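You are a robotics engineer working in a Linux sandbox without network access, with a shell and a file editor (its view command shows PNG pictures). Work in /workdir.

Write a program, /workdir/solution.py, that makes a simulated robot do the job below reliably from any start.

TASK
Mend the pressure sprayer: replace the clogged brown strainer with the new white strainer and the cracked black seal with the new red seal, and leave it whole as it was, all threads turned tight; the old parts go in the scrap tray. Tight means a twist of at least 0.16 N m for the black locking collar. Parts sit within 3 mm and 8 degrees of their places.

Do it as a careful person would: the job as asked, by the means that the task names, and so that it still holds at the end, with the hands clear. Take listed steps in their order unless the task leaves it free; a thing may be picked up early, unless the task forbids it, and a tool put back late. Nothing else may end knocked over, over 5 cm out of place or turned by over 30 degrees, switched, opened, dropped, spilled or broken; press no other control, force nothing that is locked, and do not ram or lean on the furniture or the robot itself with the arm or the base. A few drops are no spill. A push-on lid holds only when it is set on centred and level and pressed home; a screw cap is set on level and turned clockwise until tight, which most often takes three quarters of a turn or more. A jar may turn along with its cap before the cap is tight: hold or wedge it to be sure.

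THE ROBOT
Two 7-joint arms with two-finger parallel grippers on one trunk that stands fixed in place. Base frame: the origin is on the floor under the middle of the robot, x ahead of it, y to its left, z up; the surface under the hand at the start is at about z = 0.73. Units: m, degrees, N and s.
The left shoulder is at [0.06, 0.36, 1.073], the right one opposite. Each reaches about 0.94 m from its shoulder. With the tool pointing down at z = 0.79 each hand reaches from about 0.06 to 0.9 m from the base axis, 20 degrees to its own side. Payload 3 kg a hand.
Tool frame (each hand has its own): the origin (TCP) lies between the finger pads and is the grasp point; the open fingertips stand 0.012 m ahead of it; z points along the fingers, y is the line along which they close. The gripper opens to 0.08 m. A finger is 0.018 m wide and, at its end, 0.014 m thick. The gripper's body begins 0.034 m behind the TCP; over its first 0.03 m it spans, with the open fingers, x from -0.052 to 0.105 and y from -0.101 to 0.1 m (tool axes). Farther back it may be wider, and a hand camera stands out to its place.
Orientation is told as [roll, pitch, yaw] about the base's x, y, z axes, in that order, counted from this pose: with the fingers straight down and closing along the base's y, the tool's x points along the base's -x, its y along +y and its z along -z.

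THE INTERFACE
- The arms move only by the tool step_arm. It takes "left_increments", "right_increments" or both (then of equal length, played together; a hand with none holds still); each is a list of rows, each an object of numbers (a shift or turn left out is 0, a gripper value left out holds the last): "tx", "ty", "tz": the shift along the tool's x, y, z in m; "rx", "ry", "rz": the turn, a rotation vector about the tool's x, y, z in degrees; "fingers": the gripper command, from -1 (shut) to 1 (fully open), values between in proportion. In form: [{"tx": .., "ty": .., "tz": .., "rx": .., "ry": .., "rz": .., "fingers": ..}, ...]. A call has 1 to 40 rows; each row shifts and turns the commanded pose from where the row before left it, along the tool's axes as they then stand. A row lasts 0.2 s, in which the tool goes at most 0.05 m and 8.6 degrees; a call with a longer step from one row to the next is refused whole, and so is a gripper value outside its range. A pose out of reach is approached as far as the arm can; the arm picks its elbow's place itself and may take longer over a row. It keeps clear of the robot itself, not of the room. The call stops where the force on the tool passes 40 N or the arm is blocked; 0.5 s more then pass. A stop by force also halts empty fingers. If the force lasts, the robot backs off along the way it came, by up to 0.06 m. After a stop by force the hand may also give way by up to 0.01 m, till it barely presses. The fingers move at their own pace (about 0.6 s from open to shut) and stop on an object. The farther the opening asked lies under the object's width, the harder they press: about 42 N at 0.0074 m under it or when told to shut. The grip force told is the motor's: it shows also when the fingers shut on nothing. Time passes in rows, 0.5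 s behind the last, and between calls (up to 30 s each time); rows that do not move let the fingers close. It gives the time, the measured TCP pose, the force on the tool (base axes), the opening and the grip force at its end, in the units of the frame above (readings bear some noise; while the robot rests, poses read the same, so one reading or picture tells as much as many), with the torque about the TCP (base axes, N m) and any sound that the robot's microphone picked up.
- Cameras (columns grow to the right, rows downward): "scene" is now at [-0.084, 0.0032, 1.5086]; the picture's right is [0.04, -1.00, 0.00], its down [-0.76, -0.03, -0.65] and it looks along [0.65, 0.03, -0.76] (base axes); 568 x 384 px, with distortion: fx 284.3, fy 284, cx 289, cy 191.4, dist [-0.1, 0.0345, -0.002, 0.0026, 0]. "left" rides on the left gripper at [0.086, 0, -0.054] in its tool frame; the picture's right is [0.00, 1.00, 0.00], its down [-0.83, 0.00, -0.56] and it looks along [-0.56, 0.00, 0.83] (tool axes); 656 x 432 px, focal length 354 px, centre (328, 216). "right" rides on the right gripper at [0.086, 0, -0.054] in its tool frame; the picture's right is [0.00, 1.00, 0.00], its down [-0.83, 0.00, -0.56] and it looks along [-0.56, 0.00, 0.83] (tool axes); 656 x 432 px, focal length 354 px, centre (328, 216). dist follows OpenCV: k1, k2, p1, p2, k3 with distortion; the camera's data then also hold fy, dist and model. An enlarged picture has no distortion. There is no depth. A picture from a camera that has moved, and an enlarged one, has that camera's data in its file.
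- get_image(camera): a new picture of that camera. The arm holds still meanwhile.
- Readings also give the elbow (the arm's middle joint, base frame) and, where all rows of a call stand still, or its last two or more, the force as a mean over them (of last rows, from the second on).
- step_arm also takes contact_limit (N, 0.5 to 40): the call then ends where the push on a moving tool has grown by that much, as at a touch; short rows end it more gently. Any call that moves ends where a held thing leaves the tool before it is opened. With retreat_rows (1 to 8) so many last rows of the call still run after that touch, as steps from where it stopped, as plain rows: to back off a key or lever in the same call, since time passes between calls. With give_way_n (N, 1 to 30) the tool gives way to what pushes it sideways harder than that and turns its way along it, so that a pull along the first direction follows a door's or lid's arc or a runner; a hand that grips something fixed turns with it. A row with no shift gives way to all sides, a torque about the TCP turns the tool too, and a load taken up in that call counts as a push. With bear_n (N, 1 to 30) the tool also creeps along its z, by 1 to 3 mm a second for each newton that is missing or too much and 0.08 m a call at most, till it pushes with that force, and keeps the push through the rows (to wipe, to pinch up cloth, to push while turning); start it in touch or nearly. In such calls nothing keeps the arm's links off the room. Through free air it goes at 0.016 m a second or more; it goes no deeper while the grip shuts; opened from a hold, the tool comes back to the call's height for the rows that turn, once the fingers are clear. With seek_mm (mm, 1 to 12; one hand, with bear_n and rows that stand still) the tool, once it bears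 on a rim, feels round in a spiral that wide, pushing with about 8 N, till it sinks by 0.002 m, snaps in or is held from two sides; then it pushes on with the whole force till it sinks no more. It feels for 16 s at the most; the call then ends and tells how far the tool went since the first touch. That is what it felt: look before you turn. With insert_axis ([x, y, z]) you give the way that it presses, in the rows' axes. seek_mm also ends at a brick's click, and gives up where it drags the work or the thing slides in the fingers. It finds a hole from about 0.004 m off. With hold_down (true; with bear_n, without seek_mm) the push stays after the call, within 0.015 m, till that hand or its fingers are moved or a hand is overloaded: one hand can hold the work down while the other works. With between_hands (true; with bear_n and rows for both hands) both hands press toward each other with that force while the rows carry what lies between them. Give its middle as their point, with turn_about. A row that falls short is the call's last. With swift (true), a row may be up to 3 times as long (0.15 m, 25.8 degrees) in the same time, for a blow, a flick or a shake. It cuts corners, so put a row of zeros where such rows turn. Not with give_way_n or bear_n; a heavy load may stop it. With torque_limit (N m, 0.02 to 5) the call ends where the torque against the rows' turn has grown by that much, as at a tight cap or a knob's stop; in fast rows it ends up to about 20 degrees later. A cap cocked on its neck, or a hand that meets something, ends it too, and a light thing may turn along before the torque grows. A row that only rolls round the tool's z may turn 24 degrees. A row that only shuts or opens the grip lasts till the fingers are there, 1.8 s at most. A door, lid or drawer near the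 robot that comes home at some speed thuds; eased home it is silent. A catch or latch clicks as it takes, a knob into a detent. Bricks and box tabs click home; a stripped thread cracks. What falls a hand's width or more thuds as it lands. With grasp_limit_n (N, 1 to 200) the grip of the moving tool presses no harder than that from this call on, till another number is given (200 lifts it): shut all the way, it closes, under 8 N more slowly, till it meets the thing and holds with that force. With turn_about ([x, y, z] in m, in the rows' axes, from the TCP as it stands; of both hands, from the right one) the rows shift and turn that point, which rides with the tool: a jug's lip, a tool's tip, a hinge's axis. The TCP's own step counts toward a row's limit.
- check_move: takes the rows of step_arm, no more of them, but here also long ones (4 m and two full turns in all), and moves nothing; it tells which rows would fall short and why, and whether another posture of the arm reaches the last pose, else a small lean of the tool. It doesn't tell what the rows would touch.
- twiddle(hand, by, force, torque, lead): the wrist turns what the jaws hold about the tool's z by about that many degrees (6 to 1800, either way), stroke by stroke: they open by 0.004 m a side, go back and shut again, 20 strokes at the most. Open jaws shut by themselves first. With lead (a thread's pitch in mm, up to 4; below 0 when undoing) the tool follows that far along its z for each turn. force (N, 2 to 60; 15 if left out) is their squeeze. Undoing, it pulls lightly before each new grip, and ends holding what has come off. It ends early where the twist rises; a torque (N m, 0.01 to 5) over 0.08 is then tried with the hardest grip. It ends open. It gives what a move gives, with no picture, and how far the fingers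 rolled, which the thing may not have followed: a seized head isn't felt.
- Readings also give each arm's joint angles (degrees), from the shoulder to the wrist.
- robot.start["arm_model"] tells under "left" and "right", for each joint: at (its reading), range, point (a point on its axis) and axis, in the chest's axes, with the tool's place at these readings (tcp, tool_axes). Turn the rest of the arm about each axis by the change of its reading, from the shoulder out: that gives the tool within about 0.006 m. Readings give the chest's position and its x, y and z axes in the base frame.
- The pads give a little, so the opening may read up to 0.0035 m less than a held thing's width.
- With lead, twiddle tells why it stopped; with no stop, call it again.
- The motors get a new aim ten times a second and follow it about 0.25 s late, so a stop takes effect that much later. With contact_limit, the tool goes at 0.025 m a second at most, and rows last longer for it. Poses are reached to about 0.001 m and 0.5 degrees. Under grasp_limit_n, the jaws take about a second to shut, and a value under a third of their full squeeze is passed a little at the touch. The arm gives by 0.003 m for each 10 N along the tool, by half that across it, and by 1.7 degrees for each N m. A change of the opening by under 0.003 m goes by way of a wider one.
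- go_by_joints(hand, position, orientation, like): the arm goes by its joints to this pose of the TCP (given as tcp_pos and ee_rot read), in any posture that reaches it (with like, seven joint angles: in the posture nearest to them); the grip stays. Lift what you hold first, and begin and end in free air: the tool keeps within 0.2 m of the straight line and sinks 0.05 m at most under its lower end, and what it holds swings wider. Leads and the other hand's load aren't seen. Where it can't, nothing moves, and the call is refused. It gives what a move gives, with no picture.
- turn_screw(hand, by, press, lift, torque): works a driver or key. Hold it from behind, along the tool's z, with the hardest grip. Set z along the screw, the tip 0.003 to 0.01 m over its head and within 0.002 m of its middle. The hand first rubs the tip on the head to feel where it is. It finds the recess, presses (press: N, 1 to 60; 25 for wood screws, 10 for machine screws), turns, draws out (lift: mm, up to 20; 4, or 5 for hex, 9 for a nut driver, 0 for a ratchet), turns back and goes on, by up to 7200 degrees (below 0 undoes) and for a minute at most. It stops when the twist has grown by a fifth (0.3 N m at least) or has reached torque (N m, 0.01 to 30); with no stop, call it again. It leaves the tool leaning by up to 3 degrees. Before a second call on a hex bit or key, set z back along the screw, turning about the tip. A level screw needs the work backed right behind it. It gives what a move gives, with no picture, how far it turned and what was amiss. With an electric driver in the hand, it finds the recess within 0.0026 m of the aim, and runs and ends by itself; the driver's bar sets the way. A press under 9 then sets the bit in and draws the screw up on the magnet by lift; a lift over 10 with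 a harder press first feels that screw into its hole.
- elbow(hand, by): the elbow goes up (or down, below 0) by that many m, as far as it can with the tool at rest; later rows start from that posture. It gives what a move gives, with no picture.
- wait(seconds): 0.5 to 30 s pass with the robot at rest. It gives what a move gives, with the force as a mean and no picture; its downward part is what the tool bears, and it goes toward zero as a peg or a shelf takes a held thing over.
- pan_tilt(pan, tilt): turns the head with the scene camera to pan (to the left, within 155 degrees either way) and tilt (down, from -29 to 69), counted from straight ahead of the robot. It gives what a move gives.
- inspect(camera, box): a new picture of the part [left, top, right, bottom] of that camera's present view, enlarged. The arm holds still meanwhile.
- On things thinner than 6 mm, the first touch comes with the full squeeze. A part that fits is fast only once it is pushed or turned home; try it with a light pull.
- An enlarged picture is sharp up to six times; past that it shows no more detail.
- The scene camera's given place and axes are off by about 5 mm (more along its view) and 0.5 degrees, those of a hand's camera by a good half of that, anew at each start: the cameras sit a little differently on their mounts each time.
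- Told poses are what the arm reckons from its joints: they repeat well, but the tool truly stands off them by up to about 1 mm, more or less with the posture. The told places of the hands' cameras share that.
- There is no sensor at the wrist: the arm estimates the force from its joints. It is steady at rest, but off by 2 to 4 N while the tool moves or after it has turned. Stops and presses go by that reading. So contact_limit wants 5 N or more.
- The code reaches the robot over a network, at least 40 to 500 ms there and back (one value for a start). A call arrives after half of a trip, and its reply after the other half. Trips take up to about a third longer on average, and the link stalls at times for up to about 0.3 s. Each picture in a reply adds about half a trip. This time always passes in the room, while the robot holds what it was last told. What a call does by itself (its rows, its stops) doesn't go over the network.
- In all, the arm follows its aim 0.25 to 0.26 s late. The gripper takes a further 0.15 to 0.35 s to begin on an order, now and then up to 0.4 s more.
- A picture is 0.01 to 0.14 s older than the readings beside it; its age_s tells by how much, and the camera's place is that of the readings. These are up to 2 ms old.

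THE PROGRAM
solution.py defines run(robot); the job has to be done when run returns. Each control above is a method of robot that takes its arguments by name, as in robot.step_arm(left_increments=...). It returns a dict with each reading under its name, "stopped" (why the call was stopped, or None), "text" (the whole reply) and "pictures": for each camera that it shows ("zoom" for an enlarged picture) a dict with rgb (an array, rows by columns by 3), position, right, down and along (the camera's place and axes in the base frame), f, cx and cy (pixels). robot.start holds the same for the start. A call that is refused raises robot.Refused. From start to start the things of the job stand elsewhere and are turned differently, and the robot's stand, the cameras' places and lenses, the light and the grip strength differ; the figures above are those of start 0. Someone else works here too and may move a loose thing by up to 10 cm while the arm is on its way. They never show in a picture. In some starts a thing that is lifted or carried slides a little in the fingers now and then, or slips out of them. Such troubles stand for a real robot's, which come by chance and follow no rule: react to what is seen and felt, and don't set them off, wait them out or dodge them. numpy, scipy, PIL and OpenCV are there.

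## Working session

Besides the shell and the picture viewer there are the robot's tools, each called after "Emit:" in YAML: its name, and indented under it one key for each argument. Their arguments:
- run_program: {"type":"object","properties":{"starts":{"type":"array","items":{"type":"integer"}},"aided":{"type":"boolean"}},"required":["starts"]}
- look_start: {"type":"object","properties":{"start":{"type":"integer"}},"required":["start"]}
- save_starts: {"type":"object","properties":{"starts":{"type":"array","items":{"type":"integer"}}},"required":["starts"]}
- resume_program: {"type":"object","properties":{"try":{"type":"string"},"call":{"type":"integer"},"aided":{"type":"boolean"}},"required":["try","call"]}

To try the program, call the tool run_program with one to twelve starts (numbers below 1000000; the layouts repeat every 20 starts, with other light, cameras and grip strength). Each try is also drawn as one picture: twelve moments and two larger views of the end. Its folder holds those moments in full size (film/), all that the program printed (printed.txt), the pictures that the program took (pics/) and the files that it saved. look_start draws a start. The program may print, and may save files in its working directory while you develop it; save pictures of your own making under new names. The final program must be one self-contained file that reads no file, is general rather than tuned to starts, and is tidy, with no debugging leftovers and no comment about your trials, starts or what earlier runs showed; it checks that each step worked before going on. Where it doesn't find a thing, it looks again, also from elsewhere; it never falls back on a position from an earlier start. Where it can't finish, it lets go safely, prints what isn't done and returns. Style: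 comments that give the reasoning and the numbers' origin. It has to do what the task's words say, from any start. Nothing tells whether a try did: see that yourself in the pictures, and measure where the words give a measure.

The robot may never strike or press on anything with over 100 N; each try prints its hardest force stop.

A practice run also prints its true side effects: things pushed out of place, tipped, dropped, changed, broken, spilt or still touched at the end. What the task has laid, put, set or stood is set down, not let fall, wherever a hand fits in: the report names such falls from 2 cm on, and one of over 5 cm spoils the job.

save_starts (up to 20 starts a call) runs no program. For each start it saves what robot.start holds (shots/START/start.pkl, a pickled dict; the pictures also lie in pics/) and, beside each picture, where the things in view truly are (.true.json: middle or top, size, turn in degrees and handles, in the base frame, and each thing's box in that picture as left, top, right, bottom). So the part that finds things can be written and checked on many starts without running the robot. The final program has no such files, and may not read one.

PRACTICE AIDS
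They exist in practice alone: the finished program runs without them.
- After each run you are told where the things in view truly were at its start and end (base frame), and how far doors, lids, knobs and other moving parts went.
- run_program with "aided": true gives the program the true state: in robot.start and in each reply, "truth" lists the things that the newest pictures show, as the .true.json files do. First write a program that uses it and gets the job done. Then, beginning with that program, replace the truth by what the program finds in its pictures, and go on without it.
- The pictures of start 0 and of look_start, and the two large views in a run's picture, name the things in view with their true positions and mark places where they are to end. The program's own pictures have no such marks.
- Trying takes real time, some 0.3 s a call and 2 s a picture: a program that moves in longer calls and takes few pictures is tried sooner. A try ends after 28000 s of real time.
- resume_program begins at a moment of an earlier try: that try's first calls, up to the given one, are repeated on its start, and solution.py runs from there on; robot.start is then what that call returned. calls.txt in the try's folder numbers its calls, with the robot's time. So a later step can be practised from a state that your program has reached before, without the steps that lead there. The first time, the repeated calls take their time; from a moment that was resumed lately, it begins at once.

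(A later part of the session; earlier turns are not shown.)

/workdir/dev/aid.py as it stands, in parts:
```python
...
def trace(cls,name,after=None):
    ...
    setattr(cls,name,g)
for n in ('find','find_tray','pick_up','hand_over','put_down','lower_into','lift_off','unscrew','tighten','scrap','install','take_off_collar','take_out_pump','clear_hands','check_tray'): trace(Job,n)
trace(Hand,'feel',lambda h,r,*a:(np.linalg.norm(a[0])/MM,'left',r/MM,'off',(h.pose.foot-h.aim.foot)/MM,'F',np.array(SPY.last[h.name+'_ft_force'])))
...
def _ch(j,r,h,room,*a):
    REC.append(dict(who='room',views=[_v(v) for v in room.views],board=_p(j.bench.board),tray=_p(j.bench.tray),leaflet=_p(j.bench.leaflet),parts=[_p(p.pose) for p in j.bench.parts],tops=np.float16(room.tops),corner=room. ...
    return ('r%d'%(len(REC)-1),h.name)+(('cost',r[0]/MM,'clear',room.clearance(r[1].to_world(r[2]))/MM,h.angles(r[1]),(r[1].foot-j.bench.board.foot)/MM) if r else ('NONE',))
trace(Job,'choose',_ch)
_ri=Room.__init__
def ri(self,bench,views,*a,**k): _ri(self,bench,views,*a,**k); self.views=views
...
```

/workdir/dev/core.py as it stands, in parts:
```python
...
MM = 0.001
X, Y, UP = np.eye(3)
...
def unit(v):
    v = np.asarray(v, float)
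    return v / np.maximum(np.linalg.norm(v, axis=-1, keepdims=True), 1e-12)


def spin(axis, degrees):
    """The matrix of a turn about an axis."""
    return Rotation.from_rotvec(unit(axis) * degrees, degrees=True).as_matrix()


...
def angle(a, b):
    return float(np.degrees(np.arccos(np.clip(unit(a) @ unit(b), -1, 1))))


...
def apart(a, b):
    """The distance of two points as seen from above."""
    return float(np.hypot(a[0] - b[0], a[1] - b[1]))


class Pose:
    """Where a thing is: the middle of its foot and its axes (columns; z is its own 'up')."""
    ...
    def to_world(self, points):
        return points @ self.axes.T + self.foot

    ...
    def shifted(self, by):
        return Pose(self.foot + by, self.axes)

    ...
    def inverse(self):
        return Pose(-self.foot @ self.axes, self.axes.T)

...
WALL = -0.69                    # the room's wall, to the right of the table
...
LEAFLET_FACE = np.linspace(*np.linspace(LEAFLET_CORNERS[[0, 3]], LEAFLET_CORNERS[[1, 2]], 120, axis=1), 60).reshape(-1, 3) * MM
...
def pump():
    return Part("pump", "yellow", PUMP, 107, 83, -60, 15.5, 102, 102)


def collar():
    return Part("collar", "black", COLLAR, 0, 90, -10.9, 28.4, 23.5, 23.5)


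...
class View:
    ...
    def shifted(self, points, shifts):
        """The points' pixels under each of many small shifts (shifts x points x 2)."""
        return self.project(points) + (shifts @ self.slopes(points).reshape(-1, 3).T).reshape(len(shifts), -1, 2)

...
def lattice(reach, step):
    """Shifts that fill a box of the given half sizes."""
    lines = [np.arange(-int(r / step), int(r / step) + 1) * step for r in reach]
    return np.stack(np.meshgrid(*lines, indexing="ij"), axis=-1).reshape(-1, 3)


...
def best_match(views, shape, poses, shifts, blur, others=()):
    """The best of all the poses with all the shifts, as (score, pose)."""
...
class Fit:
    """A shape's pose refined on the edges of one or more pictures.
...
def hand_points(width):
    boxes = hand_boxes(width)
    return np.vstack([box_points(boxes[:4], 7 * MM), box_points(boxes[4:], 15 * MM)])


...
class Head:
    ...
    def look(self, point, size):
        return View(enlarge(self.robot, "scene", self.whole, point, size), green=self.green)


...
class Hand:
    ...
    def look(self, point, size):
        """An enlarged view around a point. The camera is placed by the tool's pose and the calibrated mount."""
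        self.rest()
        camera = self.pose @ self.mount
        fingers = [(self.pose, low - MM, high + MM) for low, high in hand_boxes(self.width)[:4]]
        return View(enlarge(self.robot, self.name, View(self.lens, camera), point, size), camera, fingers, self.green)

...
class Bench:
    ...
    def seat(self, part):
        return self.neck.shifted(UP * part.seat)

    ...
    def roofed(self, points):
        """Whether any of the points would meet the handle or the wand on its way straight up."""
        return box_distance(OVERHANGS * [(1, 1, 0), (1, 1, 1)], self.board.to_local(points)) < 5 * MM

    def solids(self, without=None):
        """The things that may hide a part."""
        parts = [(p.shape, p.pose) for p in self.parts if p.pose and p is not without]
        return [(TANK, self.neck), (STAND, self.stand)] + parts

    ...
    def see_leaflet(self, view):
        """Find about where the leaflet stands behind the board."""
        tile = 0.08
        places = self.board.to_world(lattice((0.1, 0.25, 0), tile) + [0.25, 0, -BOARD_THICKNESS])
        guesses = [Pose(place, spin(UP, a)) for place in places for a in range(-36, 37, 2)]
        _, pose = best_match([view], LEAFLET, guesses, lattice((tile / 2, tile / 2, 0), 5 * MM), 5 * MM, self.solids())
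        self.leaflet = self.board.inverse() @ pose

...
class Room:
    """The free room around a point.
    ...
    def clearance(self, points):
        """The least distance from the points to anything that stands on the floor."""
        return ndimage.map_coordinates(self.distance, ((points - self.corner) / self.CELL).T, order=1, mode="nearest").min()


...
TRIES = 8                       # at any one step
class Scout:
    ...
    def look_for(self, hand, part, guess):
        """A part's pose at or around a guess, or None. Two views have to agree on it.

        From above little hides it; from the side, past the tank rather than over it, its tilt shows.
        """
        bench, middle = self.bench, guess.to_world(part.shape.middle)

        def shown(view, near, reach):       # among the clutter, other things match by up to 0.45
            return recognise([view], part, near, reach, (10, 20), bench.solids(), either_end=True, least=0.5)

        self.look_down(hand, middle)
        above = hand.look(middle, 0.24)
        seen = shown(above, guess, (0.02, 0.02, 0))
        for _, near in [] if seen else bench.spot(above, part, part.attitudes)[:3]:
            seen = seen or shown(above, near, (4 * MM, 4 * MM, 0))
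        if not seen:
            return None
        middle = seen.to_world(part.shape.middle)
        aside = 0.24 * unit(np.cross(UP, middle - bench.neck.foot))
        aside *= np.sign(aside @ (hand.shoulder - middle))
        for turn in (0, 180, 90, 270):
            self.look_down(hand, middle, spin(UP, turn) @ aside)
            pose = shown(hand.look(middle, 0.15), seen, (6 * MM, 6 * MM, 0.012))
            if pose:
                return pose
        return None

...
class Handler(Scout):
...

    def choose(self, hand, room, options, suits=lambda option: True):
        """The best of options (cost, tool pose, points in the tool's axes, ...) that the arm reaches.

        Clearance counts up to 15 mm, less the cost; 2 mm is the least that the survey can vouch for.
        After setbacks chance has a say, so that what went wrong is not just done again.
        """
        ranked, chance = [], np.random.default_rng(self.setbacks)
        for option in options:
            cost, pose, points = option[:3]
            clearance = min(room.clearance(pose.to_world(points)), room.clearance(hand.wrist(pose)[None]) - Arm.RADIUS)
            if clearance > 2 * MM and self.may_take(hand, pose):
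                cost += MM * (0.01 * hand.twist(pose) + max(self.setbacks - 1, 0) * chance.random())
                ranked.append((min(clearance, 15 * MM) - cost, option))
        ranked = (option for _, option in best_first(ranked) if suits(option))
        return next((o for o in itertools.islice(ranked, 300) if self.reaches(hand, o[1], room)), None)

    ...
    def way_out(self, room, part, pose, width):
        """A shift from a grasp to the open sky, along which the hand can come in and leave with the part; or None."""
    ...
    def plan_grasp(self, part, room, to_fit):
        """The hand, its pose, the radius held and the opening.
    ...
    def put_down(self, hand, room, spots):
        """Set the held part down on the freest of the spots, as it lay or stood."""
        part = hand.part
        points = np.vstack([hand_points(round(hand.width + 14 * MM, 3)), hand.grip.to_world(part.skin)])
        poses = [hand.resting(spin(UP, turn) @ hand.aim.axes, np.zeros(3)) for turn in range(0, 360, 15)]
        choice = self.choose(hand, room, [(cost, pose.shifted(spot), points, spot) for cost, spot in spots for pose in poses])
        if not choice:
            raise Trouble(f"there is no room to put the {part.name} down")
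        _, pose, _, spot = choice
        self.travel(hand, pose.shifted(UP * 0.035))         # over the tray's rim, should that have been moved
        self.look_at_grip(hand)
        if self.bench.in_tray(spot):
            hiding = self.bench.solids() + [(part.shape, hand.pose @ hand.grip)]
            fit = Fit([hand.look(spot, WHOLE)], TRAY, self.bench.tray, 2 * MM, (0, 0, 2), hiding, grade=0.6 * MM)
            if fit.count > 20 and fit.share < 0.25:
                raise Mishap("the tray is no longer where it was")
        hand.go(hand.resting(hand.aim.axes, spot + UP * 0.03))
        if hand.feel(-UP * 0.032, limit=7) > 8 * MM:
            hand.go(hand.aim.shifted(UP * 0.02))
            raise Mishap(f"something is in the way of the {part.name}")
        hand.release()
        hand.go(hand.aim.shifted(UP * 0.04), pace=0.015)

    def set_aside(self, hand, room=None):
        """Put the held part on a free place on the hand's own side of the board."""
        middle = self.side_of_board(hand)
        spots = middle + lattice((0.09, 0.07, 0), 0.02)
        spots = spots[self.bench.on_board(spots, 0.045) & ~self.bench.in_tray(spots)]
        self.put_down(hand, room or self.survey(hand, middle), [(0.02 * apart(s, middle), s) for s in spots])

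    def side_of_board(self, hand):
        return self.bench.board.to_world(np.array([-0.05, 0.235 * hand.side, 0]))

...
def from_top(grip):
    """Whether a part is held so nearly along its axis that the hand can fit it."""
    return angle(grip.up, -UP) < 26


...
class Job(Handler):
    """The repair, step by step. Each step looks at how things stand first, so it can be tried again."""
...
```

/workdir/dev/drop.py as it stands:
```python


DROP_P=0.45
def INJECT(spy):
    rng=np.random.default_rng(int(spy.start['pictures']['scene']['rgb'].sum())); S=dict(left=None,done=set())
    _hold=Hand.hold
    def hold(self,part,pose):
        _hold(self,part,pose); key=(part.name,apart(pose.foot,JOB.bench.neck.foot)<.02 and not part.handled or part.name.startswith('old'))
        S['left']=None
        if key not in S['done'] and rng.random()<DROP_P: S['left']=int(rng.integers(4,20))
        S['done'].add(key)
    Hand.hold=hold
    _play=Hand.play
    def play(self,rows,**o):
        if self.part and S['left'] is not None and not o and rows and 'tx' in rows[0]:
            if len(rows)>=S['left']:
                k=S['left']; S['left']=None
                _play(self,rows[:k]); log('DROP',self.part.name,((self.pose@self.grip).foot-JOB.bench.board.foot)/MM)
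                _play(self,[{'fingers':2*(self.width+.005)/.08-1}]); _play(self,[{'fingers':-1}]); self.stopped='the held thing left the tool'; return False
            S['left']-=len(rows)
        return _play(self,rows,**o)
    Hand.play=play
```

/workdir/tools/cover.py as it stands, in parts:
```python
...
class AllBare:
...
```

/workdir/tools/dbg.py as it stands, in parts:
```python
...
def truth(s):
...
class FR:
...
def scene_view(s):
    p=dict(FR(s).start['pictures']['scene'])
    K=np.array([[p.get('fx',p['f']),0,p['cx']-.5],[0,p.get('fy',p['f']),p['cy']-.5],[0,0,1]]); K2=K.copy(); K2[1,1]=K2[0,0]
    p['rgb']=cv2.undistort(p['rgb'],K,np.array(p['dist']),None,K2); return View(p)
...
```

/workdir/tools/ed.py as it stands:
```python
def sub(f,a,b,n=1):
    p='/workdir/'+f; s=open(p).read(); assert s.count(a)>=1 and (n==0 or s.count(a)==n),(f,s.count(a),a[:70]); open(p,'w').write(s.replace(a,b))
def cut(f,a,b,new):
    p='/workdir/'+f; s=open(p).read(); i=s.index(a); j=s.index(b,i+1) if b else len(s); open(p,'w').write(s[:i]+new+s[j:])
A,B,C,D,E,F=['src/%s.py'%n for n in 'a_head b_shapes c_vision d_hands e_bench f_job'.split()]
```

```bash
cd /workdir && ./py - <<'EOF'
from ed import *
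sub(F,'''            pose = shown(hand.look(middle, 0.15), seen, (6 * MM, 6 * MM, 0.012))
            if pose:
                return pose
''','''            side = hand.look(middle, 0.15)
            pose = shown(side, seen, (6 * MM, 6 * MM, 0.012))
            if pose:
                depths = np.arange(-15, 16)[:, None] * MM * unit(middle - side.camera.foot)
                _, pose = best_match([above, side], part.shape, [pose], depths, MM, bench.solids())
                return Fit([above, side], part.shape, pose, 3 * MM, 3, bench.solids(), grade=0.4 * MM).pose
''')
EOF
cat > tools/nominal.py <<'EOF'
from cover import *
def w(s):
    T=truth(s); J=Job(FR(s)); B=J.bench; N=np.array(T['black locking collar']['centre']); B.board=Pose([*N[:2],.738]); B.tray=Pose(B.board.foot+[-.072,-.205,0],spin(UP,90)); J.left.arm.wall=J.right.arm.wall=N[1]+WALL
    B.see_leaflet(scene_view(s)); B.leaflet_face=lambda v:(B.board@B.leaflet).to_world(LEAFLET_FACE)
    J.collar.pose=Pose(J.side_of_board(J.main)); J.pump.pose=B.stand; out='%2d '%s
    for p,k in ((J.new_strainer,'new white strainer'),(J.new_seal,'new red seal')):
        if k in T:
            c=np.array(T[k]['centre']); 
            if p is J.new_seal or c[2]>.765: p.pose=Pose(c-p.shape.middle)
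    for p in J.order:
        if p.pose:
            room=Room(B,[AllBare()],p.pose.foot,p); t0=time.time()
            try:
                h,g,r,wd=J.plan_grasp(p,room,True); way=J.way_out(room,p,g,wd)
                out+='| %s%3.0f %s p%.0f c%2.0f %s %.0fs '%(h.name[0],angle(g.up,-UP),'T' if from_top(g.inverse()@p.pose) else 'S',(wd/2-r)/MM,room.clearance(g.to_world(hand_points(wd)))/MM,'up' if apart(way,0*X)<1e-6 else 'sl',time.time()-t0)
            except Mishap: out+='| NONE '
        else: out+='| -- '
        p.pose=B.seat(p)
    return out
with Pool(2) as pool: print('\n'.join(pool.map(w,range(20))))
EOF
./py tools/nominal.py
```

```text
 0 | r  0 T p9 c30 up 5s | r  0 T p9 c16 up 2s | l  0 T p9 c16 up 5s | l  0 T p9 c67 up 4s 
 1 | l 20 T p9 c17 up 4s | r  0 T p9 c16 up 3s | l  0 T p9 c16 up 5s | l  0 T p9 c67 up 4s 
 2 | r  0 T p9 c51 up 5s | r 10 T p9 c14 up 1s | l  0 T p9 c16 up 5s | l  0 T p9 c67 up 4s 
 3 | r  0 T p9 c40 up 5s | r  0 T p9 c18 up 2s | l  0 T p9 c16 up 5s | l  0 T p9 c67 up 4s 
 4 | l  0 T p9 c21 up 5s | r  0 T p9 c13 up 2s | l  0 T p9 c16 up 5s | l  0 T p9 c67 up 4s 
 5 | r  0 T p9 c45 up 5s | r 10 T p9 c20 up 2s | l  0 T p9 c16 up 4s | l  0 T p9 c74 up 4s 
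 6 | r  0 T p9 c53 up 5s | r  0 T p9 c18 up 2s | l  0 T p9 c16 up 5s | l  0 T p9 c67 up 4s 
 7 | -- | r  0 T p9 c16 up 2s | l  0 T p9 c16 up 5s | l  0 T p9 c67 up 4s 
 8 | l 15 T p9 c14 up 5s | r  0 T p9 c15 up 2s | l  0 T p9 c16 up 5s | l  0 T p9 c67 up 4s 
 9 | l  0 T p9 c16 up 5s | r  0 T p9 c16 up 2s | l  0 T p9 c16 up 5s | l  0 T p9 c67 up 4s 
10 | r  0 T p9 c20 up 5s | r  0 T p9 c16 up 2s | l  0 T p9 c16 up 5s | l  0 T p9 c67 up 4s 
11 | l  0 T p9 c26 up 5s | l 20 T p9 c17 up 2s | l  0 T p9 c16 up 5s | l  0 T p9 c67 up 4s 
12 | r  0 T p9 c34 up 6s | l 10 T p9 c21 up 2s | l  0 T p9 c16 up 4s | l  0 T p9 c67 up 4s 
13 | l  0 T p9 c37 up 5s | l 10 T p9 c15 up 2s | l  0 T p9 c16 up 5s | l  0 T p9 c67 up 4s 
14 | r  0 T p9 c16 up 5s | r  0 T p9 c10 up 2s | l  0 T p9 c16 up 5s | l  0 T p9 c67 up 4s 
15 | -- | l 10 T p9 c20 up 2s | l  0 T p9 c16 up 4s | l  0 T p9 c67 up 4s 
16 | r  0 T p9 c24 up 5s | r  0 T p9 c23 up 2s | l  0 T p9 c16 up 5s | l  0 T p9 c67 up 4s 
17 | r  0 T p9 c39 up 5s | r  0 T p9 c30 up 2s | l  0 T p9 c16 up 5s | l  0 T p9 c67 up 4s 
18 | l  0 T p9 c16 up 5s | r  0 T p9 c16 up 2s | l  0 T p9 c16 up 5s | l  0 T p9 c67 up 4s 
19 | l  5 T p9 c14 up 5s | r  0 T p9 c25 up 2s | l  0 T p9 c16 up 5s | l  0 T p9 c67 up 4s 
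```

```bash
cd /workdir && ./py - <<'EOF'
from ed import *
sub(F,'''        choice = self.choose(hand, room, [(cost, pose.shifted(spot), points, spot) for cost, spot in spots for pose in poses])
''','''        options = [(cost, pose.shifted(spot), points, spot) for cost, spot in spots for pose in poses]
        choice = self.choose(hand, room, options, lambda option: not self.bench.roofed(option[1].to_world(points)))
''')
sub(F,"suits=lambda option: True):","suits):")
sub(F,"lattice((0.09, 0.07, 0), 0.02)","lattice((0.15, 0.09, 0), 0.02)")
sub('dev/drop.py',"DROP_P=0.45","DROP_P=0.4; TRIES=5")
sub('dev/aid.py',"'find_tray','pick_up',","'find_tray','pick_up','take',")
sub('dev/aid.py',"(r[1].foot-j.bench.board.foot)/MM) if r","(r[1].foot-j.bench.board.foot)/MM,*([np.array(r[3:])/MM] if len(r)>4 else [])) if r")
sub('dev/aid.py',"trace(Job,'choose',_ch)","trace(Job,'choose',_ch)\ntrace(Job,'take',lambda j,r,h,p,pose,way,rad:('way',way))")
EOF
./mk dev/drop.py
```

```text
1956 /workdir/solution.py
```

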